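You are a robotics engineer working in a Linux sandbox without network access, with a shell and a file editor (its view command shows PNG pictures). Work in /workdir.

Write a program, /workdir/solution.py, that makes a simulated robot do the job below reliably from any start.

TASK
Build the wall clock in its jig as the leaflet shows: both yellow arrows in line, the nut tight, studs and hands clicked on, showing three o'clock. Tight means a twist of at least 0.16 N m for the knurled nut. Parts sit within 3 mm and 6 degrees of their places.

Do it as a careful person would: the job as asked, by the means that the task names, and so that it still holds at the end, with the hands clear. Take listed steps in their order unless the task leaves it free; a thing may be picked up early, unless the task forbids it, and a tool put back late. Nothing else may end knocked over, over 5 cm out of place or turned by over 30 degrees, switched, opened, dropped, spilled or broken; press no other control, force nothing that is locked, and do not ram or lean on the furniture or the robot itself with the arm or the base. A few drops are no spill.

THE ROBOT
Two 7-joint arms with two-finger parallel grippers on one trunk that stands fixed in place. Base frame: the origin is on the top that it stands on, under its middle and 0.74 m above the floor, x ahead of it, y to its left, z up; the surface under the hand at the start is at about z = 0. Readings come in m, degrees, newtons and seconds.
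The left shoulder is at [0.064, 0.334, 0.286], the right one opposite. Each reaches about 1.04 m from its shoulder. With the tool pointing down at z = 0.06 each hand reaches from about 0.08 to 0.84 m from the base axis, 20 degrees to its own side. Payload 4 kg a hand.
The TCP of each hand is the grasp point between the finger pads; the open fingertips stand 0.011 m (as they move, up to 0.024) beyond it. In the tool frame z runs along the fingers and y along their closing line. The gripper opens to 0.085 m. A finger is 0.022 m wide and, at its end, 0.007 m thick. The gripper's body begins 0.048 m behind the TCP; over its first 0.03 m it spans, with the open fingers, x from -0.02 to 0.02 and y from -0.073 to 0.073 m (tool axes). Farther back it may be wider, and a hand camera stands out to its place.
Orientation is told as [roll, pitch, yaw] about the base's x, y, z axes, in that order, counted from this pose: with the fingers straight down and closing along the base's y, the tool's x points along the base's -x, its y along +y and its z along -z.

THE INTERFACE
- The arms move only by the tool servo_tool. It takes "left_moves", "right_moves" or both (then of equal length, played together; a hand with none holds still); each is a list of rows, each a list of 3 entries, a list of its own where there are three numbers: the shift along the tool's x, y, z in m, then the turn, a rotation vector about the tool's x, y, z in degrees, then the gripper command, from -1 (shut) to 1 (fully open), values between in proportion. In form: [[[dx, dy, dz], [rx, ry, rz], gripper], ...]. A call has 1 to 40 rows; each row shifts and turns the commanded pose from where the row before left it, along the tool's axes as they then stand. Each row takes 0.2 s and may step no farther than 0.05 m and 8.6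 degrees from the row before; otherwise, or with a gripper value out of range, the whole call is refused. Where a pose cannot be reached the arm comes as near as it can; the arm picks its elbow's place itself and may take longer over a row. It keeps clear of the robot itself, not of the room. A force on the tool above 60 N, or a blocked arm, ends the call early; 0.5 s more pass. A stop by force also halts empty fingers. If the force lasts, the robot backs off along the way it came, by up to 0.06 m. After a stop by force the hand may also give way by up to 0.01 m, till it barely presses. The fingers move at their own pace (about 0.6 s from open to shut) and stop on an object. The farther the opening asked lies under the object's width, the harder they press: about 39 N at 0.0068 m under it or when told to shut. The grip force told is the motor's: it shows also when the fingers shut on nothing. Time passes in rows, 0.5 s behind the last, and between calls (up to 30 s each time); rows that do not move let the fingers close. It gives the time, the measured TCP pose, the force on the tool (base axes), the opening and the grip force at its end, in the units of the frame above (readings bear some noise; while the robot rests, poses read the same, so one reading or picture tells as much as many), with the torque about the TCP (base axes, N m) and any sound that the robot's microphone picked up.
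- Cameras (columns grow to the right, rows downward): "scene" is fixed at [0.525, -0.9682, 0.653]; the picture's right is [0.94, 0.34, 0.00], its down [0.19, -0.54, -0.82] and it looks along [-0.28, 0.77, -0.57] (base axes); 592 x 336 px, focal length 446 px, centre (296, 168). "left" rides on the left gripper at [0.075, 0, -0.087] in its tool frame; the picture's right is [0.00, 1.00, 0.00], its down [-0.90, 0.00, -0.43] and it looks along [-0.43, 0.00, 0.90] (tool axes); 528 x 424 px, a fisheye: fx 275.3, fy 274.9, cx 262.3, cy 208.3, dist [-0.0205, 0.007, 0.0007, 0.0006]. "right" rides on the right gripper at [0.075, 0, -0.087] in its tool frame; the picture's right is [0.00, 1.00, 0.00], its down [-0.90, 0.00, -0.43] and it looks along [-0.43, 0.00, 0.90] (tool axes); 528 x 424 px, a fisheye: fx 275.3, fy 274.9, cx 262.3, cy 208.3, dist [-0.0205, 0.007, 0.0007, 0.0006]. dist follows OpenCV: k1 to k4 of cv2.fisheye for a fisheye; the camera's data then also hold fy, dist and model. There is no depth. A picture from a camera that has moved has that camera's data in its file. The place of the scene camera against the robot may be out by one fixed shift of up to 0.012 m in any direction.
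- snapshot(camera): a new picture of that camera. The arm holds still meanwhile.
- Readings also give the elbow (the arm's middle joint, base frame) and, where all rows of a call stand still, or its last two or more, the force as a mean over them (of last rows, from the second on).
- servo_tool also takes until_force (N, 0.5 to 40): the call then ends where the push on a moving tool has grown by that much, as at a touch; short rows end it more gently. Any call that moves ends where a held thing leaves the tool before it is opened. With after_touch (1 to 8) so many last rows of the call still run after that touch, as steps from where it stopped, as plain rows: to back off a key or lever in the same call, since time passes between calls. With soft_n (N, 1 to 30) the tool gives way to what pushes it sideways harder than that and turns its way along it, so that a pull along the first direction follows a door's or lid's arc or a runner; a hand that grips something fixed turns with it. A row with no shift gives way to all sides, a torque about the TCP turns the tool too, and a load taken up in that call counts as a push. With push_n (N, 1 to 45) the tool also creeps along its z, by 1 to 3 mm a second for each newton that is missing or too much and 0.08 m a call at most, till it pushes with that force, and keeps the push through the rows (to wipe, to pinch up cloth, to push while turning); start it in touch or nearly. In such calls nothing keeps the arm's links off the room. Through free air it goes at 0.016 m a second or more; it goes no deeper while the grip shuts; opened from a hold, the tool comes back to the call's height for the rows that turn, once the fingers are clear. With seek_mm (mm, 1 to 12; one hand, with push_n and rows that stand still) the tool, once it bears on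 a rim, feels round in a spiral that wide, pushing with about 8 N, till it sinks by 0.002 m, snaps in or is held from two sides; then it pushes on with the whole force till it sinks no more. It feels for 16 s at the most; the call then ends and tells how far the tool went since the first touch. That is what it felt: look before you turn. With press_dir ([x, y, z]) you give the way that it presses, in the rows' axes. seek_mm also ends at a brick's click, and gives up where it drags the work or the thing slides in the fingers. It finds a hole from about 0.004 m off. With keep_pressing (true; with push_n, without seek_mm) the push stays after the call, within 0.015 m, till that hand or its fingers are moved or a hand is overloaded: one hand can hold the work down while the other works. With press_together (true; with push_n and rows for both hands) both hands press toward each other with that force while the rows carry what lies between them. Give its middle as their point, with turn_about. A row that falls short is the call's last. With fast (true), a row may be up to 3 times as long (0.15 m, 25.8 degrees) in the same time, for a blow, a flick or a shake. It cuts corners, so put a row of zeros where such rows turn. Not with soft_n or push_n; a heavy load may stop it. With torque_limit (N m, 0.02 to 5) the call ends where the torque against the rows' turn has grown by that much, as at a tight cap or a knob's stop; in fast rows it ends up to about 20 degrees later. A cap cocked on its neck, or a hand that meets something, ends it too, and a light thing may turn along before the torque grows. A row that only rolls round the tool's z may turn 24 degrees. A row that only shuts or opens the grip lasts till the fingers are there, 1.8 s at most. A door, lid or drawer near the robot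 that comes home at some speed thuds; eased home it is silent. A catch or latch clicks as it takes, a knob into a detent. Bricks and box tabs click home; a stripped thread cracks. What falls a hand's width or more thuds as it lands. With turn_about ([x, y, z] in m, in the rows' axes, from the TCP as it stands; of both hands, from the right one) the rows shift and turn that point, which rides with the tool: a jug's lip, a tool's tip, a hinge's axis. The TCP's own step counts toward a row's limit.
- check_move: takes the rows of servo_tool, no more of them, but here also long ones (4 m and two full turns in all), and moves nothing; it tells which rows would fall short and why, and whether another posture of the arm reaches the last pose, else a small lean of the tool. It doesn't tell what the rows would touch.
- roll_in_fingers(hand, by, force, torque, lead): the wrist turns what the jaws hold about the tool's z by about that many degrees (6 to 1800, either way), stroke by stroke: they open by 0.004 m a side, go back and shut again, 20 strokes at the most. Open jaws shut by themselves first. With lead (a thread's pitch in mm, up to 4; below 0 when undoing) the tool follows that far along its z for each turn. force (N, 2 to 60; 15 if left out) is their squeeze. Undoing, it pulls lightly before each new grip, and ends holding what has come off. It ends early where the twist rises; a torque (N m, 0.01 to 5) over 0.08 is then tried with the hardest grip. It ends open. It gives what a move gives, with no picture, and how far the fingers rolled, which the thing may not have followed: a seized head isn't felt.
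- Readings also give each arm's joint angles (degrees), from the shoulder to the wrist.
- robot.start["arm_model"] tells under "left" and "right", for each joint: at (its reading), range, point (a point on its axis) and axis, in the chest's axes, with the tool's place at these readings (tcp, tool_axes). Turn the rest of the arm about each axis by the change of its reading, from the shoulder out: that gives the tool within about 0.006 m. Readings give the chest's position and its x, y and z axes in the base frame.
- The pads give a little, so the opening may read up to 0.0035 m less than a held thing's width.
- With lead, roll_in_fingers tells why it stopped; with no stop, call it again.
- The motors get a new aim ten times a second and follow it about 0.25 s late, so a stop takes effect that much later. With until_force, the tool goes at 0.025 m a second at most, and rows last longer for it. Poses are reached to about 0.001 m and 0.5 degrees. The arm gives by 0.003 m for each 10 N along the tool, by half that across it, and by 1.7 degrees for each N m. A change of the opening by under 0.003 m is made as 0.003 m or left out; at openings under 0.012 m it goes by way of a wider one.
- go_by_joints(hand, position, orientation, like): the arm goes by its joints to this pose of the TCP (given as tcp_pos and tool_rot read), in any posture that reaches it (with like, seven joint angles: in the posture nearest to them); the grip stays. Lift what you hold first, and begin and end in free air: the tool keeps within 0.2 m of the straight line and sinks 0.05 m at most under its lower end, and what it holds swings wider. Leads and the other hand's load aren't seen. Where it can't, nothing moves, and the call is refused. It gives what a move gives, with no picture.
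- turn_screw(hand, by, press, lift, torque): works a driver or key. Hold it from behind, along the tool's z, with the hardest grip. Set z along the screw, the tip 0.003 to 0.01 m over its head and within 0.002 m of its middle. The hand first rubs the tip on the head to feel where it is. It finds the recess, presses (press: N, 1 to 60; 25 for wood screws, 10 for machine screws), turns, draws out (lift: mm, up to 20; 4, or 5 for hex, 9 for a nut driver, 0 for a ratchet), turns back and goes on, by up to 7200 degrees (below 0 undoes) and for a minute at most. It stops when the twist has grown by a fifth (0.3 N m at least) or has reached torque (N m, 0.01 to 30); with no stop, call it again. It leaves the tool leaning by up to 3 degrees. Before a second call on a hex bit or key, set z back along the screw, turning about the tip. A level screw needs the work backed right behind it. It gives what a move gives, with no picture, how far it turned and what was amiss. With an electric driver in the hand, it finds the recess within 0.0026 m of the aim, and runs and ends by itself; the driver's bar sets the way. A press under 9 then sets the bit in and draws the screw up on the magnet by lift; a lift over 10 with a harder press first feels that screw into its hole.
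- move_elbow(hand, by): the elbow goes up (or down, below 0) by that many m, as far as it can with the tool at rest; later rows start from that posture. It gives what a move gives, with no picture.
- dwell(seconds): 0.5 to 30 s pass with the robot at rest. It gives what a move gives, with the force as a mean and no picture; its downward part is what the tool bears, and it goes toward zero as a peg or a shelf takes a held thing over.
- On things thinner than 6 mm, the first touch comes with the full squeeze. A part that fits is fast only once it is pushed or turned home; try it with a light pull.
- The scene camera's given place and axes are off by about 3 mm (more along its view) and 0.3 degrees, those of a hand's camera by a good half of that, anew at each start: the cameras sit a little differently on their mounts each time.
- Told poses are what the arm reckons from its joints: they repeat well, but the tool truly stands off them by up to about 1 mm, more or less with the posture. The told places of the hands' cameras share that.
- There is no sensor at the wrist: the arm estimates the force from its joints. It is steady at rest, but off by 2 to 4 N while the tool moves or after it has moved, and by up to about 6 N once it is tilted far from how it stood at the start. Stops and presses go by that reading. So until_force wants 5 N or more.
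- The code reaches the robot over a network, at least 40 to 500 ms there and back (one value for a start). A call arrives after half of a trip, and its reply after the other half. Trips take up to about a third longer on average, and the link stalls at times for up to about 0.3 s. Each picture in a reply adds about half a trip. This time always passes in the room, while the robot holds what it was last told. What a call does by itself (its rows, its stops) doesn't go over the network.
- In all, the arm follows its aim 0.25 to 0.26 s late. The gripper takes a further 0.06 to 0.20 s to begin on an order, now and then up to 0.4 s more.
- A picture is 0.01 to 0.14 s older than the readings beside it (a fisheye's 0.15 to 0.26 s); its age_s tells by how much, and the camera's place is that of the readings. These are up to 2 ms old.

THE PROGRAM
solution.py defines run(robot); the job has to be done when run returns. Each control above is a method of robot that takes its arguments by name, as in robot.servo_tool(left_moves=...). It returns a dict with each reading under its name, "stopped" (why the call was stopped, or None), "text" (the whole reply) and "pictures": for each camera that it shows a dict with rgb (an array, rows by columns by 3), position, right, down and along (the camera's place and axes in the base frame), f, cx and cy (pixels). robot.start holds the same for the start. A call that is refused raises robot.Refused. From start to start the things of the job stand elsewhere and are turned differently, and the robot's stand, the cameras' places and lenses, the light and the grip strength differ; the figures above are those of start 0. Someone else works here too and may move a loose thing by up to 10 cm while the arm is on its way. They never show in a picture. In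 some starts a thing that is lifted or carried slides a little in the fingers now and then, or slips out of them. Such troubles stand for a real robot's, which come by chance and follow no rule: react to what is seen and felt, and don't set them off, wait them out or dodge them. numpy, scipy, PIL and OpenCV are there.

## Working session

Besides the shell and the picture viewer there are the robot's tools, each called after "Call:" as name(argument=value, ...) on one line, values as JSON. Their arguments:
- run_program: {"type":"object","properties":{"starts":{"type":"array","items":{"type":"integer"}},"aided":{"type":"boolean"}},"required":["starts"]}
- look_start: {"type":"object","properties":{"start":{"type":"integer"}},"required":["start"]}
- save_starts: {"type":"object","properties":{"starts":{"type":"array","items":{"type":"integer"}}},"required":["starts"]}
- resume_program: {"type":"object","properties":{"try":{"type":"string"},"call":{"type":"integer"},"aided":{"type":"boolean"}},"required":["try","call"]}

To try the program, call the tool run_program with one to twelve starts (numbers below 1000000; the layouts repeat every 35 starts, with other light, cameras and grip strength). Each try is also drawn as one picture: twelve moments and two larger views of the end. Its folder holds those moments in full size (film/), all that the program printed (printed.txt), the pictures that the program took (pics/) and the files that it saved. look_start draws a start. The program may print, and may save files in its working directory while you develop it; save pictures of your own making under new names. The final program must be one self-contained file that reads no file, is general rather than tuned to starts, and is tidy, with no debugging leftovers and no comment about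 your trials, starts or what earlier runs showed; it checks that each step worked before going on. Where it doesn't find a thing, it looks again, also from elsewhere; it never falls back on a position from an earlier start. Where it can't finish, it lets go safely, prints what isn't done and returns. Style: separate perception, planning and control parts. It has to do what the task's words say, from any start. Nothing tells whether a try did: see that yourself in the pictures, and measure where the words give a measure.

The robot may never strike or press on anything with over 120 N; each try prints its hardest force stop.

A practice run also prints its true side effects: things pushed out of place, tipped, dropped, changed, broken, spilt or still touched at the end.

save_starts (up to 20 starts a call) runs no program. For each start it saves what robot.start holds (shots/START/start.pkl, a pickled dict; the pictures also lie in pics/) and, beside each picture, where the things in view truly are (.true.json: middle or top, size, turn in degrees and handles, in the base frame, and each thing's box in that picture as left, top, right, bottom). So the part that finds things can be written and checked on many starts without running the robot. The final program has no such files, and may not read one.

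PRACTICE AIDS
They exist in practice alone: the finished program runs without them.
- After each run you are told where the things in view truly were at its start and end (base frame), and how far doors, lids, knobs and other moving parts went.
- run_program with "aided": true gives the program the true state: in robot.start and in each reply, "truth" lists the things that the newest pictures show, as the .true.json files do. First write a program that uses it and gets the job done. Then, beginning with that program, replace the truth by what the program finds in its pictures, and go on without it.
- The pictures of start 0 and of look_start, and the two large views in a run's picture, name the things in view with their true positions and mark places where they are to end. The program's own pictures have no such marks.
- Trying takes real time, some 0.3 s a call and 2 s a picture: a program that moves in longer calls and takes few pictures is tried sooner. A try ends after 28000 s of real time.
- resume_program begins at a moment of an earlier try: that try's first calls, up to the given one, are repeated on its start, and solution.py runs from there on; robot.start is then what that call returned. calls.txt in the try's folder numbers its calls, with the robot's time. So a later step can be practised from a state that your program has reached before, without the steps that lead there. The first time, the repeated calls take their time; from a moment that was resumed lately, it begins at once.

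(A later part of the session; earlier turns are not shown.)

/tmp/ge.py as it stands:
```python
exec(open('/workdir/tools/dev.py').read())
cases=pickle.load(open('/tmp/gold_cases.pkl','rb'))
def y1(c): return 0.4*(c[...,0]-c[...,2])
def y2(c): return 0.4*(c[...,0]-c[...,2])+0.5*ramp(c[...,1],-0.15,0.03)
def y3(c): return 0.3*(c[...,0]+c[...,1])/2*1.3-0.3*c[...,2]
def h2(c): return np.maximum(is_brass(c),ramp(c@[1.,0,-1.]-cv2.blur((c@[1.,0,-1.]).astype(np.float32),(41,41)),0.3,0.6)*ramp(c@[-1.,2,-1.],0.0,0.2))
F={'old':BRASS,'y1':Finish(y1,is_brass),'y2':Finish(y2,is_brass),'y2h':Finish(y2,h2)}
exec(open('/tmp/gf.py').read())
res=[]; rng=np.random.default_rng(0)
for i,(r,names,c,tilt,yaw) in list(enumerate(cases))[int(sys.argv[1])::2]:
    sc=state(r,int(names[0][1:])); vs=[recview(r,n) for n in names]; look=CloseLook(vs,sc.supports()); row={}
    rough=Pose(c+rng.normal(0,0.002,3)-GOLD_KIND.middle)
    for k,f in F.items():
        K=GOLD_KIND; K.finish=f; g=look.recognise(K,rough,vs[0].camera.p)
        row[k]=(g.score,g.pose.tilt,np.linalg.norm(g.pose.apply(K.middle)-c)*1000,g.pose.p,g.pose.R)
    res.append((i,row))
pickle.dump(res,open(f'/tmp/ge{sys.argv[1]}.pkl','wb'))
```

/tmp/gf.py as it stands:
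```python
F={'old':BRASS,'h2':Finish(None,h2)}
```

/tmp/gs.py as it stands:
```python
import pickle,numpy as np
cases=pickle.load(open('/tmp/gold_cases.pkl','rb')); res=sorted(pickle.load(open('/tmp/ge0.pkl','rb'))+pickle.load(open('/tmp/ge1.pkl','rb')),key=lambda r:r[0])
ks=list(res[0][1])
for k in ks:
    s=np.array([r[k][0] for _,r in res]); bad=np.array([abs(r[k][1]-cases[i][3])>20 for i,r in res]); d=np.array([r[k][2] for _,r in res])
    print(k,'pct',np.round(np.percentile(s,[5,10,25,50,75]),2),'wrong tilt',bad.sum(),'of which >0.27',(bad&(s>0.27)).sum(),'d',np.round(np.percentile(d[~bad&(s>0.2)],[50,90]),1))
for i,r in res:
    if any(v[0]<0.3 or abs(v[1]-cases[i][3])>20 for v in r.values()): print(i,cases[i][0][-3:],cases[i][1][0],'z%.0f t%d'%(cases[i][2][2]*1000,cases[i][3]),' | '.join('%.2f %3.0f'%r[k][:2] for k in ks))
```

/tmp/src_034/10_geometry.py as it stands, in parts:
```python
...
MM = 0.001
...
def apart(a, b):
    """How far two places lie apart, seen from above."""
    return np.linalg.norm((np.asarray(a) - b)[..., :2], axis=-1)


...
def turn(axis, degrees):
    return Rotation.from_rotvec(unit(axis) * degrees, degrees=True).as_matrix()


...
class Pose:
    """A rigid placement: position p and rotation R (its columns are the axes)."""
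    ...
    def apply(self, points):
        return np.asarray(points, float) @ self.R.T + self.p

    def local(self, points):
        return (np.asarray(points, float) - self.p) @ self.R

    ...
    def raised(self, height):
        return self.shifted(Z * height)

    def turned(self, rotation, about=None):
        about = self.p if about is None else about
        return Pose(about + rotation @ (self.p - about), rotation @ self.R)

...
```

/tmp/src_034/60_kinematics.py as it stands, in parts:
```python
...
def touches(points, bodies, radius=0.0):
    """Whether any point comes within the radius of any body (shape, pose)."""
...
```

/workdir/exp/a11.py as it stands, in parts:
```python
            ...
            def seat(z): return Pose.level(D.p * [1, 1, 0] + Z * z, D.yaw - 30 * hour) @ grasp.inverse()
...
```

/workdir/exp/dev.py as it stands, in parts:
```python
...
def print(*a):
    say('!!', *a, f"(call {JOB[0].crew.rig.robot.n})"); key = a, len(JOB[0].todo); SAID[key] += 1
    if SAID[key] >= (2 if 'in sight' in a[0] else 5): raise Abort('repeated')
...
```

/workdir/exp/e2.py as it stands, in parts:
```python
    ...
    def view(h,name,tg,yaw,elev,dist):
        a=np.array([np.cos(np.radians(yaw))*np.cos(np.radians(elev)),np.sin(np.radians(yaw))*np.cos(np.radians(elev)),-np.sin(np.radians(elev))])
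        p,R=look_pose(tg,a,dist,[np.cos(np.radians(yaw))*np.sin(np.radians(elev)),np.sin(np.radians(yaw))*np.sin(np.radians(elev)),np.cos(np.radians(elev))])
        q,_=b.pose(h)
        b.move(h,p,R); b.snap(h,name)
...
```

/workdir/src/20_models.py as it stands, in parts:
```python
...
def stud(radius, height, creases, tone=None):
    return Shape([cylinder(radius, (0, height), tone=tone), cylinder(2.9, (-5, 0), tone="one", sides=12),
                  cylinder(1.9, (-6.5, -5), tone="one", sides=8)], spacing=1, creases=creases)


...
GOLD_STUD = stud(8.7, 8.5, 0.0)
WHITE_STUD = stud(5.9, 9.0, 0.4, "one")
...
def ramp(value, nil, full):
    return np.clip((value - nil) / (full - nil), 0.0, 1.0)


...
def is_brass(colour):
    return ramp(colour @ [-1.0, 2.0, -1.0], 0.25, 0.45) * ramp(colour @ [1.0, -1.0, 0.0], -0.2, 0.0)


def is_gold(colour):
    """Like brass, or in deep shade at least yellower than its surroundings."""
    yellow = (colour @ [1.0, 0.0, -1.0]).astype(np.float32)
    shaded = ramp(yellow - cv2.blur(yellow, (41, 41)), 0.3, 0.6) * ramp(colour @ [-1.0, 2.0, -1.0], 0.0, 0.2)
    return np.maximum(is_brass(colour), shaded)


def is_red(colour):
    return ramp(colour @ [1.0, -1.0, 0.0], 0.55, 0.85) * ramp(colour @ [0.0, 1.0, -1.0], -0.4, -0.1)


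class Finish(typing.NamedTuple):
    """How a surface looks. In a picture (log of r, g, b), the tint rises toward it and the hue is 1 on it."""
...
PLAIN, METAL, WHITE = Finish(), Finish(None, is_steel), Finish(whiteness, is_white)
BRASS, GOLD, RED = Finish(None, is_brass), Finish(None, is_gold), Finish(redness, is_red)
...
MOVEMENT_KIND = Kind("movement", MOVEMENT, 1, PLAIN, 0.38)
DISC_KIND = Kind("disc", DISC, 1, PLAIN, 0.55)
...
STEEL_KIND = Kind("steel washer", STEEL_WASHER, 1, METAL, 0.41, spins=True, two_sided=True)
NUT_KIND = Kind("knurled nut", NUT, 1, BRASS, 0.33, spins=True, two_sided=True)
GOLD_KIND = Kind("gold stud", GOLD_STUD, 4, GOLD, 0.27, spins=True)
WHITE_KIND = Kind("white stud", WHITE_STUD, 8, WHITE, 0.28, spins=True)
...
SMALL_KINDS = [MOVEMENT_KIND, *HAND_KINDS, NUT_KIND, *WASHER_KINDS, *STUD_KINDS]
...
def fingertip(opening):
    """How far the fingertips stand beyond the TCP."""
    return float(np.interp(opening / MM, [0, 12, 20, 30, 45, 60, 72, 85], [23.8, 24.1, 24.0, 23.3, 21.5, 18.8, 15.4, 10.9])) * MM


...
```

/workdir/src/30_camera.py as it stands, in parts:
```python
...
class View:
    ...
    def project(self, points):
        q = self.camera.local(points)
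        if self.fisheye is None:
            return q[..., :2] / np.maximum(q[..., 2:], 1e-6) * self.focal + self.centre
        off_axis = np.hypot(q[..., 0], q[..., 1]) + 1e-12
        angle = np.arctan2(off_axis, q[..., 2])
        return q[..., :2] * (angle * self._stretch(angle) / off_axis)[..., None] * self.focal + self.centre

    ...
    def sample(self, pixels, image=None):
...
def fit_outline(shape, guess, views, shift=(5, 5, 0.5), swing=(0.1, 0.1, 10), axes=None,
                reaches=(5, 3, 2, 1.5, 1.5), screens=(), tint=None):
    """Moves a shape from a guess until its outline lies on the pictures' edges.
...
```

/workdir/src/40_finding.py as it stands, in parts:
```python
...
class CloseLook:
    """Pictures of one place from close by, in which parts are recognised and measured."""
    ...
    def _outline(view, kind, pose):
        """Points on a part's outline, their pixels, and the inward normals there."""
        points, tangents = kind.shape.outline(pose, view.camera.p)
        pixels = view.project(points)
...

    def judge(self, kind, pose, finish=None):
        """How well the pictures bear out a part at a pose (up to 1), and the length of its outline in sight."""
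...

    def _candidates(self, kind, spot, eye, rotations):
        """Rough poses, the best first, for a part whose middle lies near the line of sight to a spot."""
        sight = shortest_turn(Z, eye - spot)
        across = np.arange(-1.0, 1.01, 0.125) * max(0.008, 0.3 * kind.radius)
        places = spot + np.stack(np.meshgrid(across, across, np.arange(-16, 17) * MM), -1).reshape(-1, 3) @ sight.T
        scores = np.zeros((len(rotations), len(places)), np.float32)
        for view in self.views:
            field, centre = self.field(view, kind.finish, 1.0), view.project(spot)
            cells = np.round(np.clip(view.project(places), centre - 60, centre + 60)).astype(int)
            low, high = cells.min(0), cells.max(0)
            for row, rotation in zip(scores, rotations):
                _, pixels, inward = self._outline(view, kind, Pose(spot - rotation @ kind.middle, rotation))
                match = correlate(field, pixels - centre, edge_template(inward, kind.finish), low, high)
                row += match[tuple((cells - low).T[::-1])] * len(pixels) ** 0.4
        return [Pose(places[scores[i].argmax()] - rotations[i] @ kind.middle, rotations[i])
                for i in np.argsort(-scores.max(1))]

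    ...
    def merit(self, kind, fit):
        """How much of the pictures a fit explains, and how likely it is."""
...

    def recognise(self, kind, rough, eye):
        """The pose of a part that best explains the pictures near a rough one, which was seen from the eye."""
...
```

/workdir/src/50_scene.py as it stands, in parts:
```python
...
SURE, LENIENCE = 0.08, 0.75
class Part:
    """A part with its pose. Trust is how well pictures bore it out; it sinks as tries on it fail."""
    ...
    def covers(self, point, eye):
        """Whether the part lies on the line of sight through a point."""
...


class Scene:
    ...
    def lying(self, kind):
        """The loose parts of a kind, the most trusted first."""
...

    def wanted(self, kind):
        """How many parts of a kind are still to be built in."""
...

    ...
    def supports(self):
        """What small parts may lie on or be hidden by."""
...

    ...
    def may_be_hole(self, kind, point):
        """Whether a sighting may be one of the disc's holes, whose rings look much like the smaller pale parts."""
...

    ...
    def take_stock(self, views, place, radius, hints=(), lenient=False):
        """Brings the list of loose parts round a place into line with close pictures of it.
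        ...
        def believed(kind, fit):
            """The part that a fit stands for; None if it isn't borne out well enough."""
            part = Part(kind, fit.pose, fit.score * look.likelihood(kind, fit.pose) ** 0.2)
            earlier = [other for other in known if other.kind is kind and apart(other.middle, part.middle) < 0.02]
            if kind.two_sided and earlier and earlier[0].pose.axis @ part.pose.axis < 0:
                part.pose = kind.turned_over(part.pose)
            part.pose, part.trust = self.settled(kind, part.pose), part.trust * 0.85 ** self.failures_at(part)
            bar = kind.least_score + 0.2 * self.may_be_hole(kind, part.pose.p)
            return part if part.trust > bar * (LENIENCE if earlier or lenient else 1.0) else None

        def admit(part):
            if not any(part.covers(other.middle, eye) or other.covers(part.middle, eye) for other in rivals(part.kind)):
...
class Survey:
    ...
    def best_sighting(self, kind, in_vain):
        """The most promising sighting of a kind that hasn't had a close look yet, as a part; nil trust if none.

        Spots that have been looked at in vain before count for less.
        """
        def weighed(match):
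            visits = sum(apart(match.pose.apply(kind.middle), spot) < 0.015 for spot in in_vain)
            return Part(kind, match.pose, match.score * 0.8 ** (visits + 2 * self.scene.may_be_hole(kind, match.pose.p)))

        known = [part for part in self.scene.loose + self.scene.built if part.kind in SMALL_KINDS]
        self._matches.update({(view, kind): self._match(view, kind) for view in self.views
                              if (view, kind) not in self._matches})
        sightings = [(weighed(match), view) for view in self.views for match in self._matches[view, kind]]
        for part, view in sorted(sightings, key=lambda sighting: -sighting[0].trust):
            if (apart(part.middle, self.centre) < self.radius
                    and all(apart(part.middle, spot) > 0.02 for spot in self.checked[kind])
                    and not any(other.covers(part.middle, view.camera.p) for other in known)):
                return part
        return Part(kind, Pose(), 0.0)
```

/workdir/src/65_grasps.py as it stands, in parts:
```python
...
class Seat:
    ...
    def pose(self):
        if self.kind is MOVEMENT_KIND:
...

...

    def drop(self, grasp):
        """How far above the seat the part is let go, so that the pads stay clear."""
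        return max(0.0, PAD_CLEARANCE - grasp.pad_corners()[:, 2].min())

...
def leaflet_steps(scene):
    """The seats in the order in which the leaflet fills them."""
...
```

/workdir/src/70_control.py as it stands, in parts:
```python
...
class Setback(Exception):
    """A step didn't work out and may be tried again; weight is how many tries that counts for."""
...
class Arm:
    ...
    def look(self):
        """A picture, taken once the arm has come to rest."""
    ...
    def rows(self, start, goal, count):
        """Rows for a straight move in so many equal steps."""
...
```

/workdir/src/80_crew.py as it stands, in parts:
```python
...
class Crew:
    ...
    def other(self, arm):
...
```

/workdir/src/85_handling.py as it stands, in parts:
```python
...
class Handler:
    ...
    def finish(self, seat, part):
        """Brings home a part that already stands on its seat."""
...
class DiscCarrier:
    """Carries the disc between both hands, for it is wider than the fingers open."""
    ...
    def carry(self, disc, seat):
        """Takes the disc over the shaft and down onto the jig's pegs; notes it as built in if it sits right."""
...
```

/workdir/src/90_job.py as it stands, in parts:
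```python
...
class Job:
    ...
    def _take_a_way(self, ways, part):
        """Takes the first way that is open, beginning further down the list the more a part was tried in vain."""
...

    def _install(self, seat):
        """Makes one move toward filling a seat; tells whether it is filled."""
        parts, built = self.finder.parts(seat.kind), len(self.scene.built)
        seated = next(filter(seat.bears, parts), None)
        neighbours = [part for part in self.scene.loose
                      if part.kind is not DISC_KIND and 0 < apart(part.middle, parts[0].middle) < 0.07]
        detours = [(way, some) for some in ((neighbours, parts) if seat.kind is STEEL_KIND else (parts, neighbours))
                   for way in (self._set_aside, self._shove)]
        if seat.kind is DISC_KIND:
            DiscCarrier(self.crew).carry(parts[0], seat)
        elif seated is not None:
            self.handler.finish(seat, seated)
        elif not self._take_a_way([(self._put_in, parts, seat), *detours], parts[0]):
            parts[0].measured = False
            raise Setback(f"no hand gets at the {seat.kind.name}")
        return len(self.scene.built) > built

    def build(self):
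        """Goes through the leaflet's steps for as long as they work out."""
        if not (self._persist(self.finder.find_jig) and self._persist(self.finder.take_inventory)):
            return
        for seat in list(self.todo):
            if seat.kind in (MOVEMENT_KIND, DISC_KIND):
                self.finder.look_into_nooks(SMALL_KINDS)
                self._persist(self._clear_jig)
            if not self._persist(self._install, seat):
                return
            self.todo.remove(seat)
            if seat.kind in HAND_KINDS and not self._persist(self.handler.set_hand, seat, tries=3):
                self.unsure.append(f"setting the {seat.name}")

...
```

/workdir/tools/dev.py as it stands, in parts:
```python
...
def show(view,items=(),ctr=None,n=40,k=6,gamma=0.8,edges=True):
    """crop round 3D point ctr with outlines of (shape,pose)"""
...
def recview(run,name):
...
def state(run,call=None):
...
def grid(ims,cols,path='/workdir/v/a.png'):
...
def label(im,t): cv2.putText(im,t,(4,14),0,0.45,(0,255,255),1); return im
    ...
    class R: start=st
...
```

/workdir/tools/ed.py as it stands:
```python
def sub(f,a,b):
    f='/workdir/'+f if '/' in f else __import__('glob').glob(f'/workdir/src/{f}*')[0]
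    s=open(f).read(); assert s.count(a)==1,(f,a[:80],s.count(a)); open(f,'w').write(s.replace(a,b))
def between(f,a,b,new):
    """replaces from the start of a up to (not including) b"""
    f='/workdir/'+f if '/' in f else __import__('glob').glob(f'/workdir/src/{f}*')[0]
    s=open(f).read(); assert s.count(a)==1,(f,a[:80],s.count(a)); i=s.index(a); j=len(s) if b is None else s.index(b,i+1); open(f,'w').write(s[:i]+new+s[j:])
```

```bash
cd /workdir; cat > /tmp/t7.py <<'E'
exec(open('/workdir/tools/dev.py').read())
ims=[]
def hg(c):
    g=is_gold(c).astype(np.float32)
    return np.maximum(g,cv2.dilate(cv2.blur(g,(3,3)),np.ones((7,7),np.uint8))*ramp(c[...,:2].min(-1),-0.04,0.02))
for r,loc,names in (('048_start315',[-243.2,-152.3,7.5],['v0082','v0085']),('048_start325',[-246.5,-116,7.5],['v0110','v0113']),('048_start315',[-244.4,-233.3,7.5],['v0101','v0104'])):
    sc=state(r,450); c=sc.jig.apply(np.array(loc)*MM); vs=[recview(r,n) for n in names]; look=CloseLook(vs,sc.supports())
    w=look.recognise(WHITE_KIND,Pose(c-WHITE_KIND.middle),vs[0].camera.p); print('white %.2f merit %.1f'%(w.score,look.merit(WHITE_KIND,w)))
    for fin in (BRASS,GOLD,Finish(None,hg),Finish(None,None)):
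        GOLD_KIND.finish=fin; g=look.recognise(GOLD_KIND,Pose(c-GOLD_KIND.middle),vs[0].camera.p); t=look.judge(GOLD_KIND,Pose(c-GOLD_KIND.middle))
        print('  gold %.2f tilt %.0f merit %.1f  at truth %.2f'%(g.score,g.pose.tilt,look.merit(GOLD_KIND,g),t.score),np.round(sc.jig.local(g.pose.p)*1000,1))
        if fin is GOLD: gg=g
    for v in vs:
        ims.append(show(v,[(WHITE_STUD,w.pose),(GOLD_STUD,gg.pose)],ctr=c,n=22,k=6))
        u=v.project(c).astype(int); h=is_gold(np.log(v.rgb+0.05))[u[1]-22:u[1]+22,u[0]-22:u[0]+22]; ims.append(cv2.resize(np.dstack([h*255]*3).astype(np.uint8),None,fx=6,fy=6,interpolation=0))
grid(ims,4)
E
OMP_NUM_THREADS=1 python3 /tmp/t7.py
```

```text
white 0.51 merit 9.7
  gold 0.17 tilt 0 merit 0.4  at truth 0.14 [-242.7 -152.1    6.1]
  gold 0.28 tilt 0 merit 1.8  at truth 0.22 [-242.7 -152.1    6.1]
  gold 0.31 tilt 0 merit 2.4  at truth 0.25 [-242.7 -152.1    6.1]
  gold 0.61 tilt 0 merit 19.0  at truth 0.61 [-242.7 -152.1    6.2]
white 0.41 merit 4.8
  gold 0.00 tilt 0 merit 0.0  at truth 0.07 [-246.5 -116.     6.5]
  gold 0.16 tilt 0 merit 0.3  at truth 0.11 [-245.4 -115.3    8. ]
  gold 0.19 tilt 0 merit 0.4  at truth 0.12 [-245.4 -115.3    8. ]
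  gold 0.59 tilt 0 merit 8.5  at truth 0.58 [-245.9 -115.1    9. ]
white 0.25 merit 0.3
  gold 0.43 tilt 26 merit 3.9  at truth 0.41 [-246.1 -233.6    7.3]
  gold 0.43 tilt 0 merit 6.1  at truth 0.49 [-244.5 -233.3    7.7]
  gold 0.44 tilt 0 merit 6.5  at truth 0.50 [-244.5 -233.3    7.7]
  gold 0.66 tilt 0 merit 22.9  at truth 0.68 [-244.5 -233.3    7.7]
```

View /workdir/v/a.png

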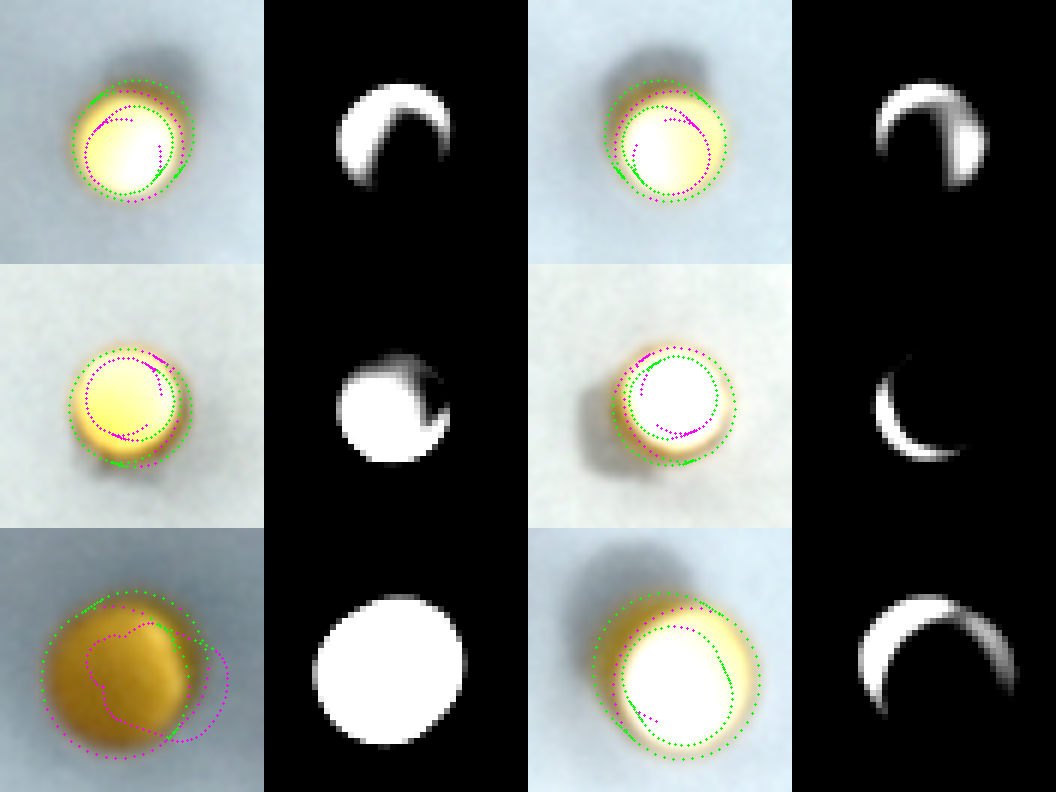

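```bash
cd /workdir; cat > /tmp/e4.py <<'E'
exec(open('/workdir/tools/ed.py').read())
between('20',"def is_gold(colour):","def is_red(colour):",'''def is_gold(colour):
    """Like brass; or in deep shade, yellower than its surroundings; or a glare beside either."""
    yellow = (colour @ [1.0, 0.0, -1.0]).astype(np.float32)
    shaded = ramp(yellow - cv2.blur(yellow, (41, 41)), 0.3, 0.6) * ramp(colour @ [-1.0, 2.0, -1.0], 0.0, 0.2)
    gold = np.maximum(is_brass(colour), shaded).astype(np.float32)
    glare = cv2.dilate(cv2.blur(gold, (2, 2)), np.ones((29, 29), np.uint8)) * ramp(colour[..., 0], -0.06, 0.0)
    return np.maximum(gold, glare)


''')
sub('50',"""                    and not any(other.covers(part.middle, view.camera.p) for other in known)):""",
"""                    and not any(other.covers(part.middle, view.camera.p) for other in known
                                if other.kind is kind or other.trust > part.trust)):""")
sub('50',"""        Spots that have been looked at in vain before count for less.
""","""        Spots that have been looked at in vain before count for less. A part that is known there rules a sighting out,
        unless it is of another kind and less trusted.
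""")
sub('65',"""    def drop(self, grasp):""","""    def is_blocked_by(self, part):
        \"\"\"Whether a loose part lies where the seat's part has to come down.\"\"\"
        room = np.vstack([self.pose.raised(height * MM).apply(self.kind.shape.points) for height in (0, 6, 12)])
        return DISC_KIND not in (self.kind, part.kind) and touches(room, [part.body], 1 * MM)

    def drop(self, grasp):""")
between('90',"    def _install(self, seat):","    def build(self):",'''    def _install(self, seat):
        """Makes one move toward filling a seat, first with what lies on it; tells whether it is filled."""
        parts, built = self.finder.parts(seat.kind), len(self.scene.built)
        seated = next(filter(seat.bears, parts), None)
        parts = list(filter(seat.is_blocked_by, self.scene.loose)) or parts
        fitting = [part for part in parts if part.kind is seat.kind]
        neighbours = [part for part in self.scene.loose
                      if part.kind is not DISC_KIND and 0 < apart(part.middle, parts[0].middle) < 0.07]
        detours = [(way, some) for some in ((neighbours, parts) if seat.kind is STEEL_KIND else (parts, neighbours))
                   for way in (self._set_aside, self._shove)]
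        if seat.kind is DISC_KIND:
            DiscCarrier(self.crew).carry(parts[0], seat)
        elif seated is not None:
            self.handler.finish(seat, seated)
        elif not self._take_a_way([(self._put_in, fitting, seat), *detours], parts[0]):
            parts[0].measured = False
            raise Setback(f"no hand gets at the {parts[0].kind.name}")
        return len(self.scene.built) > built

''')
E
python3 /tmp/e4.py; grep -n -A8 '^def touches' src/*; cat > /tmp/t8.py <<'E'
exec(open('/workdir/tools/dev.py').read())
for r,loc,names in (('048_start315',[-243.2,-152.3,7.5],['v0082','v0085']),('048_start325',[-246.5,-116,7.5],['v0110','v0113']),('048_start315',[-244.4,-233.3,7.5],['v0101','v0104'])):
    sc=state(r,450); c=sc.jig.apply(np.array(loc)*MM); vs=[recview(r,n) for n in names]
    sc.loose=[p for p in sc.loose if apart(p.middle,c)>0.02 and p.kind is not WHITE_KIND]; sc.built=[]
    sc.take_stock(vs,c,0.05,[Part(GOLD_KIND,Pose(c+Z*0.004))])
    print([(p.kind.name,np.round(sc.jig.local(p.pose.p)*1000,1),round(p.pose.tilt),round(p.trust,2)) for p in sc.loose if apart(p.middle,c)<0.05])
# blockers over all checkpoints
n=0
for d in sorted(glob.glob('runs/048_start*')):
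    r=d[5:]
    for f in sorted(glob.glob(d+'/state*.pkl')):
        sc=state(r,int(f[-8:-4])); k=17+2-sc.saved['todo'] if False else None
        steps=leaflet_steps(sc); seat=steps[len(steps)-sc.saved['todo']] if sc.saved['todo'] else None
        if seat is None or (seat.kind is not MOVEMENT_KIND and not sc.built): continue
        b=[p for p in sc.loose if seat.is_blocked_by(p)]; n+=1
        if b: print(r,f[-8:-4],seat.name,[(p.kind.name,round(p.pose.tilt),round(p.trust,2),p.measured) for p in b])
print(n)
E
echo "F={'new':GOLD}" > /tmp/gf.py
export OMP_NUM_THREADS=1; (python3 /tmp/t8.py > /tmp/o0 2>&1; python3 /tmp/ge.py 0) & python3 /tmp/ge.py 1; wait; cat /tmp/o0; python3 /tmp/gs.py
```

```text
src/60_kinematics.py:171:def touches(points, bodies, radius=0.0):
src/60_kinematics.py-172-    """Whether any point comes within the radius of any body (shape, pose)."""
src/60_kinematics.py-173-    middle = points.mean(0)
src/60_kinematics.py-174-    spread = np.linalg.norm(points - middle, axis=1).max() + radius
src/60_kinematics.py-175-    for shape, pose in bodies:
src/60_kinematics.py-176-        centre = pose.local(middle)
src/60_kinematics.py-177-        if (centre < shape.low - spread).any() or (centre > shape.high + spread).any():
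src/60_kinematics.py-178-            continue
src/60_kinematics.py-179-        local = pose.local(points)
[('white stud', array([-243.4, -151.3,    6.7]), 0, np.float64(0.51))]
[('white stud', array([-246.7, -115.9,    6.5]), 0, np.float64(0.4))]
[('gold stud', array([-244.6, -233.4,    6.8]), 0, np.float64(0.57))]
048_start316 0418 stud at 1 [('white stud', 1, 1.0, False)]
048_start316 0454 stud at 1 [('white stud', 90, np.float64(0.63), True)]
048_start317 0373 knurled nut [('knurled nut', 0, 1.0, False)]
048_start317 0609 stud at 4 [('white stud', 3, 1.0, False)]
048_start317 0615 stud at 4 [('white stud', 90, np.float64(0.56), True)]
048_start324 0613 stud at 5 [('white stud', 1, 1.0, False)]
048_start326 0328 stud at 12 [('gold stud', 2, 1.0, False)]
048_start326 0334 stud at 12 [('gold stud', 45, np.float64(0.6), True)]
048_start326 0390 stud at 12 [('gold stud', 0, 1.0, False)]
048_start326 0396 stud at 12 [('gold stud', 90, np.float64(0.37), True)]
048_start326 0416 stud at 12 [('gold stud', 90, np.float64(0.37), True)]
048_start326 0422 stud at 12 [('gold stud', 90, np.float64(0.37), True)]
048_start326 0443 stud at 12 [('gold stud', 90, np.float64(0.37), True)]
048_start326 0449 stud at 12 [('gold stud', 90, np.float64(0.37), True)]
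048_start326 0468 stud at 12 [('gold stud', 90, np.float64(0.37), True)]
048_start326 0474 stud at 12 [('gold stud', 90, np.float64(0.37), True)]
048_start326 0506 stud at 12 [('gold stud', 90, np.float64(0.37), True)]
048_start326 0512 stud at 12 [('gold stud', 90, np.float64(0.37), True)]
048_start326 0532 stud at 12 [('gold stud', 90, np.float64(0.37), True)]
048_start326 0538 stud at 12 [('gold stud', 90, np.float64(0.37), True)]
048_start336 0348 knurled nut [('knurled nut', 0, 1.0, True)]
545
new pct [0.26 0.37 0.55 0.66 0.7 ] wrong tilt 6 of which >0.27 2 d [0.9 2.3]
44 207 v0080 z8 t0 0.40  45
46 207 v0498 z74 t72 0.37  45
96 241 v0215 z13 t45 0.25 161
99 218 v0191 z15 t90 0.24  90
100 218 v0206 z15 t90 0.16 159
101 218 v0273 z15 t90 0.17  90
102 218 v0279 z15 t90 0.25  34
103 218 v0426 z15 t90 0.00   0
```

```bash
cd /workdir; cat > /tmp/t9.py <<'E'
exec(open('/workdir/tools/dev.py').read())
ims=[]
for r,n,K,slant in (('048_start326','v0347',GOLD_KIND,17),('047_start207','v0458',GOLD_KIND,0),('047_start218','v0607',GOLD_KIND,9),('048_start326','v0319',GOLD_KIND,0),('047_start218','v0568',GOLD_KIND,0),('048_start316','v0409',WHITE_KIND,0),('048_start324','v0604',WHITE_KIND,0),('048_start317','v0600',WHITE_KIND,0)):
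    v=recview(r,n); c=v.tool.apply([0,0,0.022]); ims.append(label(show(v,ctr=c,n=45,k=4),r[-3:]+n))
grid(ims,4)
E
OMP_NUM_THREADS=1 python3 /tmp/t9.py; for n in 316:417 317:608 324:612; do grep -A14 "fell short. (call ${n#*:})" runs/048_start${n%:*}/log.txt | grep '^[>=]' | cut -c1-170 | head -3; done
```

```text
== stud at 1 t=1052 call 418
> stock ['v0421', 'v0424'] at [ 58.3 -35.5  66.1]: ['whit 1.00'] white stud@[124.9 -39.3   5.9] tilt 90 yaw 132.1 tr 0.61 cpu 1.9
> search white stud missing 1 spared 0
== stud at 4 t=1554 call 609
> stock ['v0612', 'v0615'] at [-42.6 -63.8  67.6]: ['whit 1.00'] white stud@[-47.3 -68.   72.1] tilt 90 yaw -152.4 tr 0.56 cpu 1.9
> move white stud@[-47.3 -68.   72.1] tilt 90 yaw -152.4 tr 0.56 -> rest 0 left cost 7.7 slant 59 spare 6.0 w 11.8
== stud at 5 t=1483 call 613
> stock ['v0616', 'v0619'] at [-64.  -38.5  64.8]: ['whit 1.00'] white stud@[-87.9 -95.4   5.9] tilt 90 yaw -145.6 tr 0.49; white stud@[-132.   -46.6    5.9] tilt 90 yaw 
> finish white stud@[-65.1 -40.   72.5] tilt 0 yaw -60.9 tr 0.47
```

View /workdir/v/a.png

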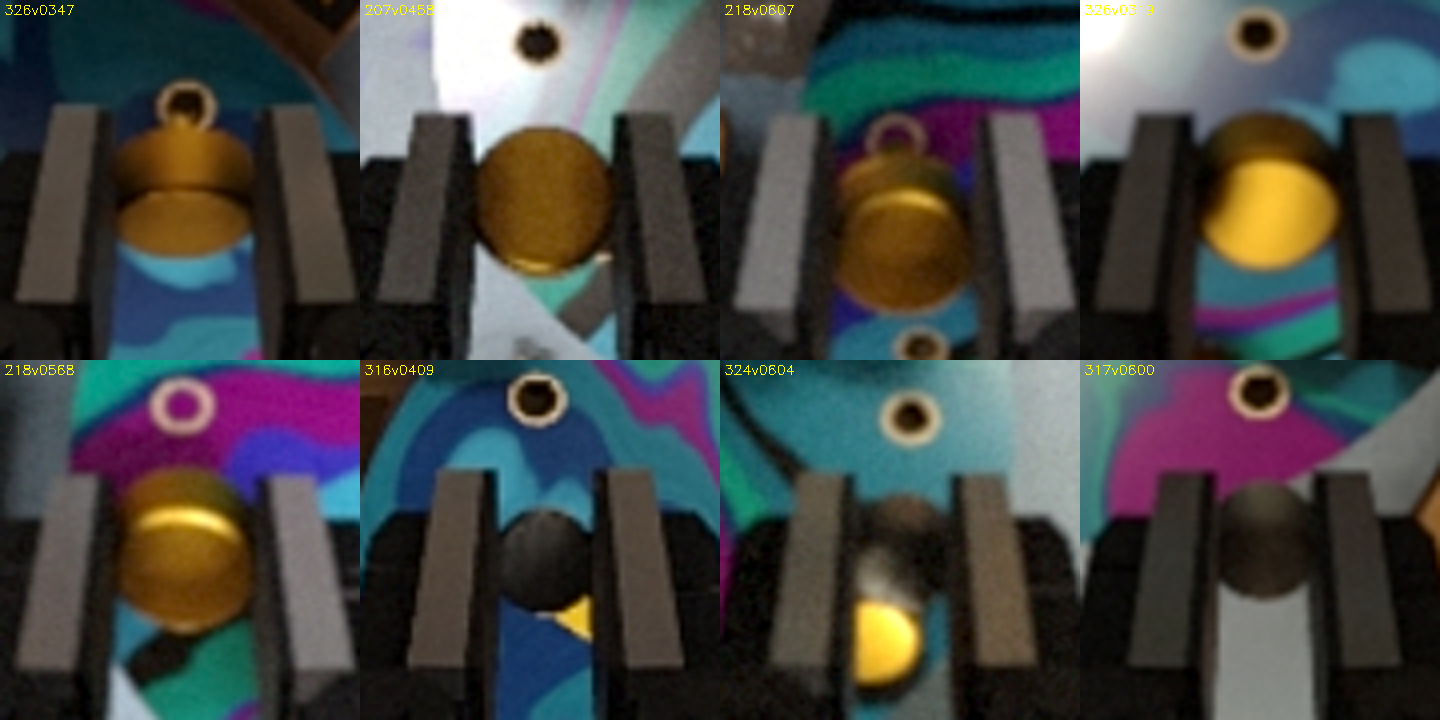

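```bash
cd /workdir; sed -i 's/for fin in (BRASS,GOLD,Finish(None,hg),Finish(None,None))/for fin in (GOLD,)/' /tmp/t7.py; cat >> /tmp/t7.py <<'E'
v=recview('048_start325','v0113'); sc=state('048_start325',450); u=v.project(sc.jig.apply(np.array([-246.5,-116,7.5])*MM)).astype(int)
print((v.rgb[u[1],u[0]-16:u[0]+17:2]*255).astype(int).T)
v=recview('048_start315','v0082'); sc=state('048_start315',450); u=v.project(sc.jig.apply(np.array([-243.2,-152.3,7.5])*MM)).astype(int)
print((v.rgb[u[1]-14:u[1]+17:2,u[0]]*255).astype(int).T)
E
OMP_NUM_THREADS=1 python3 /tmp/t7.py
```

```text
white 0.51 merit 9.7
  gold 0.45 tilt 0 merit 7.8  at truth 0.38 [-242.7 -152.1    6.1]
white 0.41 merit 4.8
  gold 0.37 tilt 45 merit 3.7  at truth 0.29 [-243.  -115.5    7.6]
white 0.25 merit 0.3
  gold 0.55 tilt 0 merit 12.8  at truth 0.58 [-244.5 -233.3    7.7]
[[173 151 130 129 135 206 248 248 248 247 249 249 252 230 198 201 200]
 [183 156 129 123 117 188 242 246 248 246 249 249 248 216 192 204 204]
 [179 151 122 106  64 122 216 245 249 248 252 249 236 179 167 196 198]]
[[123 109 105 111 179 242 254 253 250 251 254 248 199 155 150 149]
 [138 120 108  96 160 233 252 253 251 251 254 244 195 159 162 164]
 [146 127  99  53  83 153 189 208 221 230 233 216 166 154 168 172]]
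```

View /workdir/v/a.png

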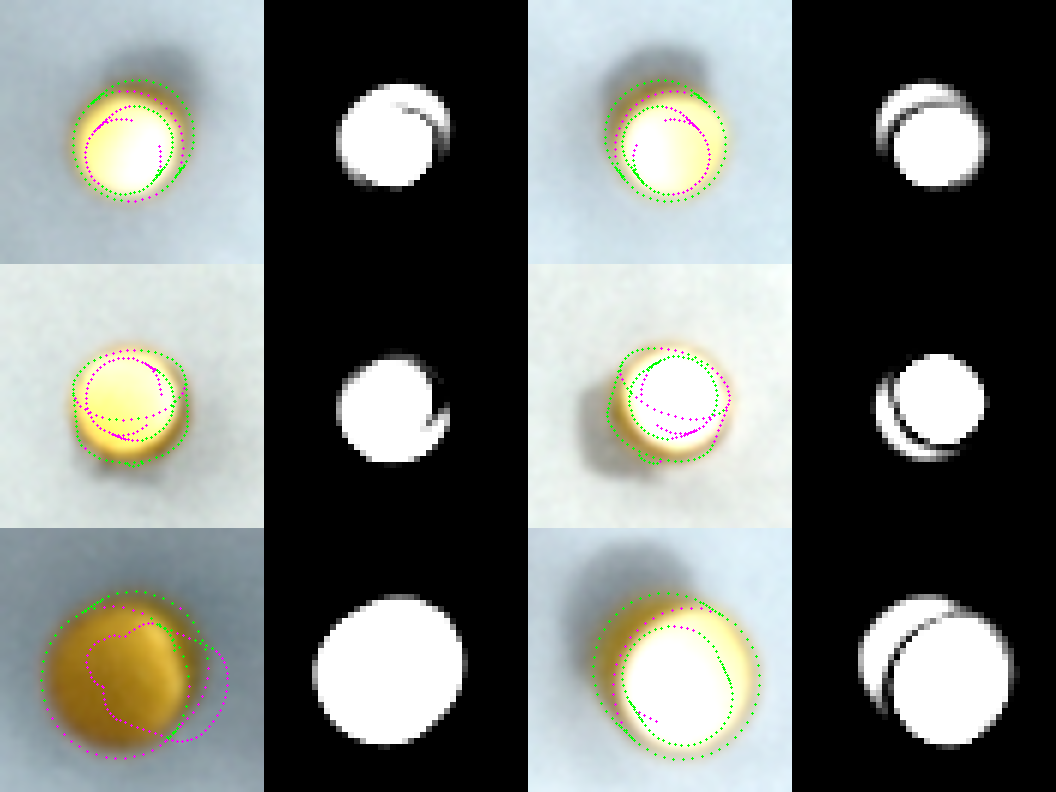

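```bash
cd /workdir; cat > /tmp/e5.py <<'E'
exec(open('/workdir/tools/ed.py').read())
sub('20',"""    return np.maximum(gold, glare)
""","""    return np.maximum(gold, cv2.dilate(glare, np.ones((7, 7), np.uint8)))
""")
sub('40',"""    def _candidates(self, kind, spot, eye, rotations):""","""    def is_glare(self, kind, pose):
        \"\"\"Whether what looks like a white stud is rimmed with brass, and so is only the glare on a gold one.\"\"\"
        def rim(view):
            _, pixels, inward = self._outline(view, kind, pose)
            return view.sample(pixels - 2.0 * inward, self.hue(view, BRASS)).mean()

        return kind is WHITE_KIND and np.mean([rim(view) for view in self.views]) > 0.25

    def _candidates(self, kind, spot, eye, rotations):""")
sub('50',"""            bar = kind.least_score + 0.2 * self.may_be_hole(kind, part.pose.p)
            return part if part.trust > bar * (LENIENCE if earlier or lenient else 1.0) else None
""","""            bar = kind.least_score + 0.2 * self.may_be_hole(kind, part.pose.p)
            enough = part.trust > bar * (LENIENCE if earlier or lenient else 1.0)
            return part if enough and not look.is_glare(kind, fit.pose) else None
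""")
E
python3 /tmp/e5.py; cat >> /tmp/t7.py <<'E'
E
cat > /tmp/t10.py <<'E'
exec(open('/workdir/tools/dev.py').read())
import re
def rim(look,pose): 
    out=[]
    for view in look.views:
        _,px,inw=look._outline(view,WHITE_KIND,pose); out.append(view.sample(px-2.0*inw,look.hue(view,BRASS)).mean())
    return np.mean(out)
vals=[]
for d in sorted(glob.glob('runs/04[78]_start*')):
    r=d[5:]; sc=state(r,300); seen=[]
    for l in open(d+'/log.txt'):
        m=re.match(r"> stock (\[.*?\]) at",l)
        if not m: continue
        for p,t,y in re.findall(r'white stud@\[(.*?)\] tilt (\d+) yaw (\S+)',l):
            p=np.array(p.split(),float)*MM
            if any(apart(p,q)<0.005 for q in seen): continue
            seen.append(p); pose=sc.jig@Pose(p,turn(Z,float(y))@turn(Y,float(t)))
            vals.append((round(float(rim(CloseLook([recview(r,n) for n in eval(m[1])],[]),pose)),2),r[-3:],eval(m[1])[0],np.round(p*1000).tolist(),t))
print(len(vals)); [print(v) for v in sorted(vals)[::-1][:7]]
E
export OMP_NUM_THREADS=1; (python3 /tmp/t7.py | head -6; sed -i '/^# blockers/,$d' /tmp/t8.py; python3 /tmp/t8.py; python3 /tmp/ge.py 0) > /tmp/o0 2>&1 & (python3 /tmp/t10.py; python3 /tmp/ge.py 1) > /tmp/o1 2>&1; wait; cat /tmp/o0 /tmp/o1; python3 /tmp/gs.py
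```

```text
white 0.51 merit 9.7
  gold 0.60 tilt 0 merit 18.6  at truth 0.61 [-242.7 -152.1    6.3]
white 0.41 merit 4.8
  gold 0.59 tilt 0 merit 8.4  at truth 0.58 [-245.9 -115.1    9. ]
white 0.25 merit 0.3
  gold 0.62 tilt 0 merit 18.4  at truth 0.64 [-244.5 -233.3    7.7]
[('gold stud', array([-242.6, -152.1,    6.7]), 0, np.float64(0.6))]
[('gold stud', array([-245.9, -114.9,    9.3]), 0, np.float64(0.5))]
[('gold stud', array([-244.6, -233.4,    6.8]), 0, np.float64(0.64))]
389
(0.37, '315', 'v0082', [-243.0, -151.0, 7.0], '0')
(0.29, '325', 'v0110', [-247.0, -116.0, 7.0], '0')
(0.13, '241', 'v0052', [-57.0, -247.0, 15.0], '0')
(0.04, '336', 'v0094', [11.0, -68.0, 11.0], '90')
(0.04, '216', 'v0046', [35.0, -208.0, 12.0], '0')
(0.03, '319', 'v0690', [22.0, 107.0, 6.0], '90')
(0.03, '236', 'v0082', [21.0, 63.0, 11.0], '90')
new pct [0.26 0.37 0.55 0.67 0.7 ] wrong tilt 6 of which >0.27 2 d [0.9 2.2]
44 207 v0080 z8 t0 0.40  45
46 207 v0498 z74 t72 0.37  45
96 241 v0215 z13 t45 0.25 161
99 218 v0191 z15 t90 0.24  90
100 218 v0206 z15 t90 0.16 159
101 218 v0273 z15 t90 0.17  90
102 218 v0279 z15 t90 0.25  34
103 218 v0426 z15 t90 0.00   0
```

```bash
cd /workdir; sed -i 's/for view in self.views\]) > 0.25/for view in self.views]) > 0.2/' src/40_finding.py; cat > /tmp/t11.py <<'E'
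exec(open('/workdir/tools/dev.py').read())
import re
t0=time.time(); rows=[]
jobs=[(d[5:],m) for d in sorted(glob.glob('runs/04[78]_start*')) for m in re.findall(r'> load (\S+) gold stud score ([\d.]+)',open(d+'/log.txt').read())]
jobs.sort(key=lambda j:float(j[1][1]))
for r,(n,s) in jobs:
    if time.time()-t0>70: break
    v=recview(r,n); look=CloseLook([v],[]); K=GOLD_KIND
    def fit(guess):
        p=fit_outline(K.shape,guess,[v],(2,0.4,0.5),(0.4,2.5 if abs(guess.tilt)<3 else 6,3),v.tool.R,(3,3,2,1.5,1.5)).pose; return look.judge(K,p,PLAIN)
    best=max((fit(Pose(v.tool.apply([x*MM,0,fingertip(0.0176)+z*MM]))) for x in (-8,-4,0,4,8) for z in (0,2,4)),key=lambda f:f.score)
    cr=max(((fit(best.pose.turned(turn(v.tool.R[:,1],a),best.pose.apply(Z*0.0045))),a) for a in (-45,-30,-15,15,30,45)),key=lambda f:f[0].score)
    rows.append((r[-3:],n,float(s),round(best.score,2),round(cr[0].score,2),round(cr[0].pose.tilt)))
print(len(rows),len(jobs)); print(rows[:8]); print(sorted(rows,key=lambda r:-r[4]/r[3])[:8])
E
cat > /tmp/t12.py <<'E'
exec(open('/workdir/tools/dev.py').read())
import re,random
jobs=[]
for d in sorted(glob.glob('runs/048_start*')):
    r=d[5:]
    for l in open(d+'/log.txt'):
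        m=re.match(r"> stock (\[.*?\]) at \[(.*?)\]",l)
        if m and ('white stud@' in l or 'nut@' in l or 'steel' in l or 'hand@' in l or ' 72' in m[2]): jobs.append((r,eval(m[1]),np.array(m[2].split(),float)*MM,l))
random.seed(1); random.shuffle(jobs); t0=time.time(); n=0
SMALL_KINDS[:]=[GOLD_KIND]
for r,names,pl,l in jobs:
    if time.time()-t0>75: break
    sc=state(r,int(names[0][1:])); vs=[recview(r,x) for x in names]; place=sc.jig.apply(pl); n+=1
    sc.loose=[p for p in sc.loose if p.kind is DISC_KIND]
    if not sc.wanted(GOLD_KIND): continue
    sc.take_stock(vs,place,0.05,(),True)
    old=[(k,np.array(p.split(),float)) for k,p in re.findall(r'(\w+ \w+)@\[(.*?)\]',l)]
    for p in sc.lying(GOLD_KIND):
        q=sc.jig.local(p.pose.p)*1000; near=[k for k,x in old if np.linalg.norm(x-q)<14]
        if near!=['gold stud']: print(r[-3:],names[0],np.round(q),round(p.pose.tilt),'%.2f'%p.trust,near)
print(n,len(jobs))
E
export OMP_NUM_THREADS=1; python3 /tmp/t11.py > /tmp/o0 2>&1 & python3 /tmp/t12.py > /tmp/o1 2>&1; wait; cat /tmp/o0 /tmp/o1
```

```text
97 97
[('207', 'v0458', 0.18, 0.3, 0.52, 51), ('326', 'v0347', 0.26, 0.3, 0.37, 20), ('324', 'v0340', 0.32, 0.31, 0.56, 43), ('235', 'v0374', 0.34, 0.38, 0.46, 12), ('209', 'v0423', 0.35, 0.41, 0.51, 8), ('241', 'v0449', 0.36, 0.39, 0.47, 10), ('316', 'v0324', 0.36, 0.4, 0.52, 30), ('336', 'v0389', 0.37, 0.35, 0.42, 45)]
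[('324', 'v0340', 0.32, 0.31, 0.56, 43), ('207', 'v0458', 0.18, 0.3, 0.52, 51), ('207', 'v0412', 0.44, 0.45, 0.64, 38), ('233', 'v0391', 0.39, 0.4, 0.54, 32), ('230', 'v0326', 0.47, 0.47, 0.62, 29), ('315', 'v0419', 0.38, 0.41, 0.54, 21), ('324', 'v0357', 0.4, 0.39, 0.51, 13), ('316', 'v0324', 0.36, 0.4, 0.52, 30)]
318 v0058 [ -79. -256.    5.] 0 0.32 ['knurled nut']
333 v0303 [-27. 151.   9.] 180 0.25 []
333 v0330 [-29. 152.  10.] 45 0.33 []
325 v0119 [ -44. -255.   12.] 45 0.31 ['knurled nut']
322 v0052 [ -86. -250.   14.] 45 0.41 ['knurled nut']
333 v0415 [-28. 155.   6.] 45 0.25 []
316 v0061 [ -82. -252.   17.] 0 0.34 ['knurled nut']
114 354
```

```bash
cd /workdir; grep "^> stock \['v0303\|^> stock \['v0330\|^> stock \['v0415" runs/048_start333/log.txt | cut -c1-260; cat > /tmp/t13.py <<'E'
exec(open('/workdir/tools/dev.py').read())
r='048_start333'; sc=state(r,303); c=sc.jig.apply(np.array([-28,152,8])*MM)
grid([label(show(recview(r,n),ctr=c,n=45,k=3),n) for n in ('v0303','v0330','v0415')],3)
E
python3 /tmp/t13.py; cat tools/build.py
```

```text
> stock ['v0303', 'v0306'] at [-28.1 155.1   3.3]: ['knur 1.00'] white stud@[-92.  130.1   6. ] tilt 90 yaw -69.9 tr 0.47 cpu 0.6
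> stock ['v0330', 'v0333'] at [-29.  149.2  12. ]: ['knur 0.53'] white stud@[-92.  130.1   6. ] tilt 90 yaw -69.9 tr 0.47 cpu 1.4
> stock ['v0415', 'v0418'] at [-28.8 150.1  12. ]: ['knur 0.46'] white stud@[-92.  130.1   6. ] tilt 90 yaw -69.9 tr 0.47 cpu 1.5
"""build.py [exp files...]: concatenates src (and experiment files) into solution.py"""
import sys, glob
files=sorted(glob.glob('/workdir/src/[0-9]*.py'))
out=''.join(open(f).read() for f in files)
for f in sys.argv[1:]: out+='\n\n'+open(f).read()
open('/workdir/solution.py','w').write(out)
compile(out,'solution.py','exec'); print(len(out.splitlines()),'lines')
```

View /workdir/v/a.png

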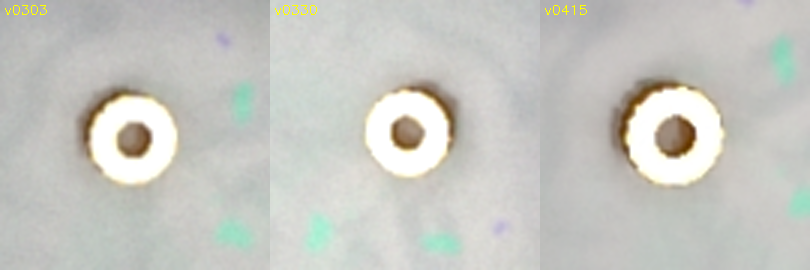

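```bash
cd /workdir; sed -i 's/NUT, 1, BRASS, 0.33/NUT, 1, GOLD, 0.33/' src/20_models.py; cat > /tmp/t12.py <<'E'
exec(open('/workdir/tools/dev.py').read())
import re,random
jobs=[]
for d in sorted(glob.glob('runs/04[78]_start*')):
    r=d[5:]; k=0
    for l in open(d+'/log.txt'):
        m=re.match(r"> stock (\[.*?\]) at \[(.*?)\]",l)
        if m and ('nut@' in l or 'steel' in l or "['knur" in l) and (k<2 or '333' in r) and int(eval(m[1])[0][1:])<450: jobs.append((r,eval(m[1]),np.array(m[2].split(),float)*MM,l)); k+=1
t0=time.time(); n=0; gain=[]
SMALL_KINDS[:]=[NUT_KIND,STEEL_KIND,GOLD_KIND]
for r,names,pl,l in jobs[::-1][int(sys.argv[1])::2]:
    if time.time()-t0>70: break
    sc=state(r,int(names[0][1:])); vs=[recview(r,x) for x in names]; place=sc.jig.apply(pl); n+=1
    sc.loose=[p for p in sc.loose if p.kind is DISC_KIND]
    sc.take_stock(vs,place,0.05,(),False)
    old=[(k,np.array(p.split(),float),int(t),float(s)) for k,p,t,s in re.findall(r'(\w+ \w+)@\[(.*?)\] tilt (\d+) yaw \S+ tr ([\d.]+)',l)]
    for p in sc.loose:
        if p.kind is DISC_KIND: continue
        q=sc.jig.local(p.pose.p)*1000; near=[o for o in old if np.linalg.norm(o[1]-q)<12]
        fold=lambda t:min(t,180-t)
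        if len(near)==1 and near[0][0]==p.kind.name and abs(fold(near[0][2])-fold(p.pose.tilt))<8 and apart(near[0][1],q)<(1.5 if fold(p.pose.tilt)<5 else 9):
            if p.kind is NUT_KIND: gain.append(round(p.trust-near[0][3],2))
        else: print(r[-3:],names[0],p.kind.name,np.round(q),round(p.pose.tilt),'%.2f'%p.trust,near)
print(n,len(jobs),np.array(gain))
E
export OMP_NUM_THREADS=1; python3 /tmp/t12.py 0 > /tmp/o0 2>&1 & python3 /tmp/t12.py 1 > /tmp/o1 2>&1; wait; cat /tmp/o0 /tmp/o1
```

```text
333 v0415 knurled nut [-27. 153.   0.] 0 0.66 []
333 v0330 knurled nut [-28. 153.   0.] 0 0.72 []
333 v0303 knurled nut [-28. 153.   0.] 0 0.66 []
25 53 [ 0.    0.    0.    0.    0.   -0.   -0.   -0.   -0.    0.23  0.01  0.01  0.    0.01  0.01  0.   -0.    0.    0.01]
333 v0312 knurled nut [-27. 153.   0.] 0 0.67 []
317 v0052 gold stud [ -71. -240.   14.] 45 0.44 [('knurled nut', array([ -71.8, -240.4,    8.2]), 0, 0.63)]
26 53 [ 0.   -0.    0.02]
```

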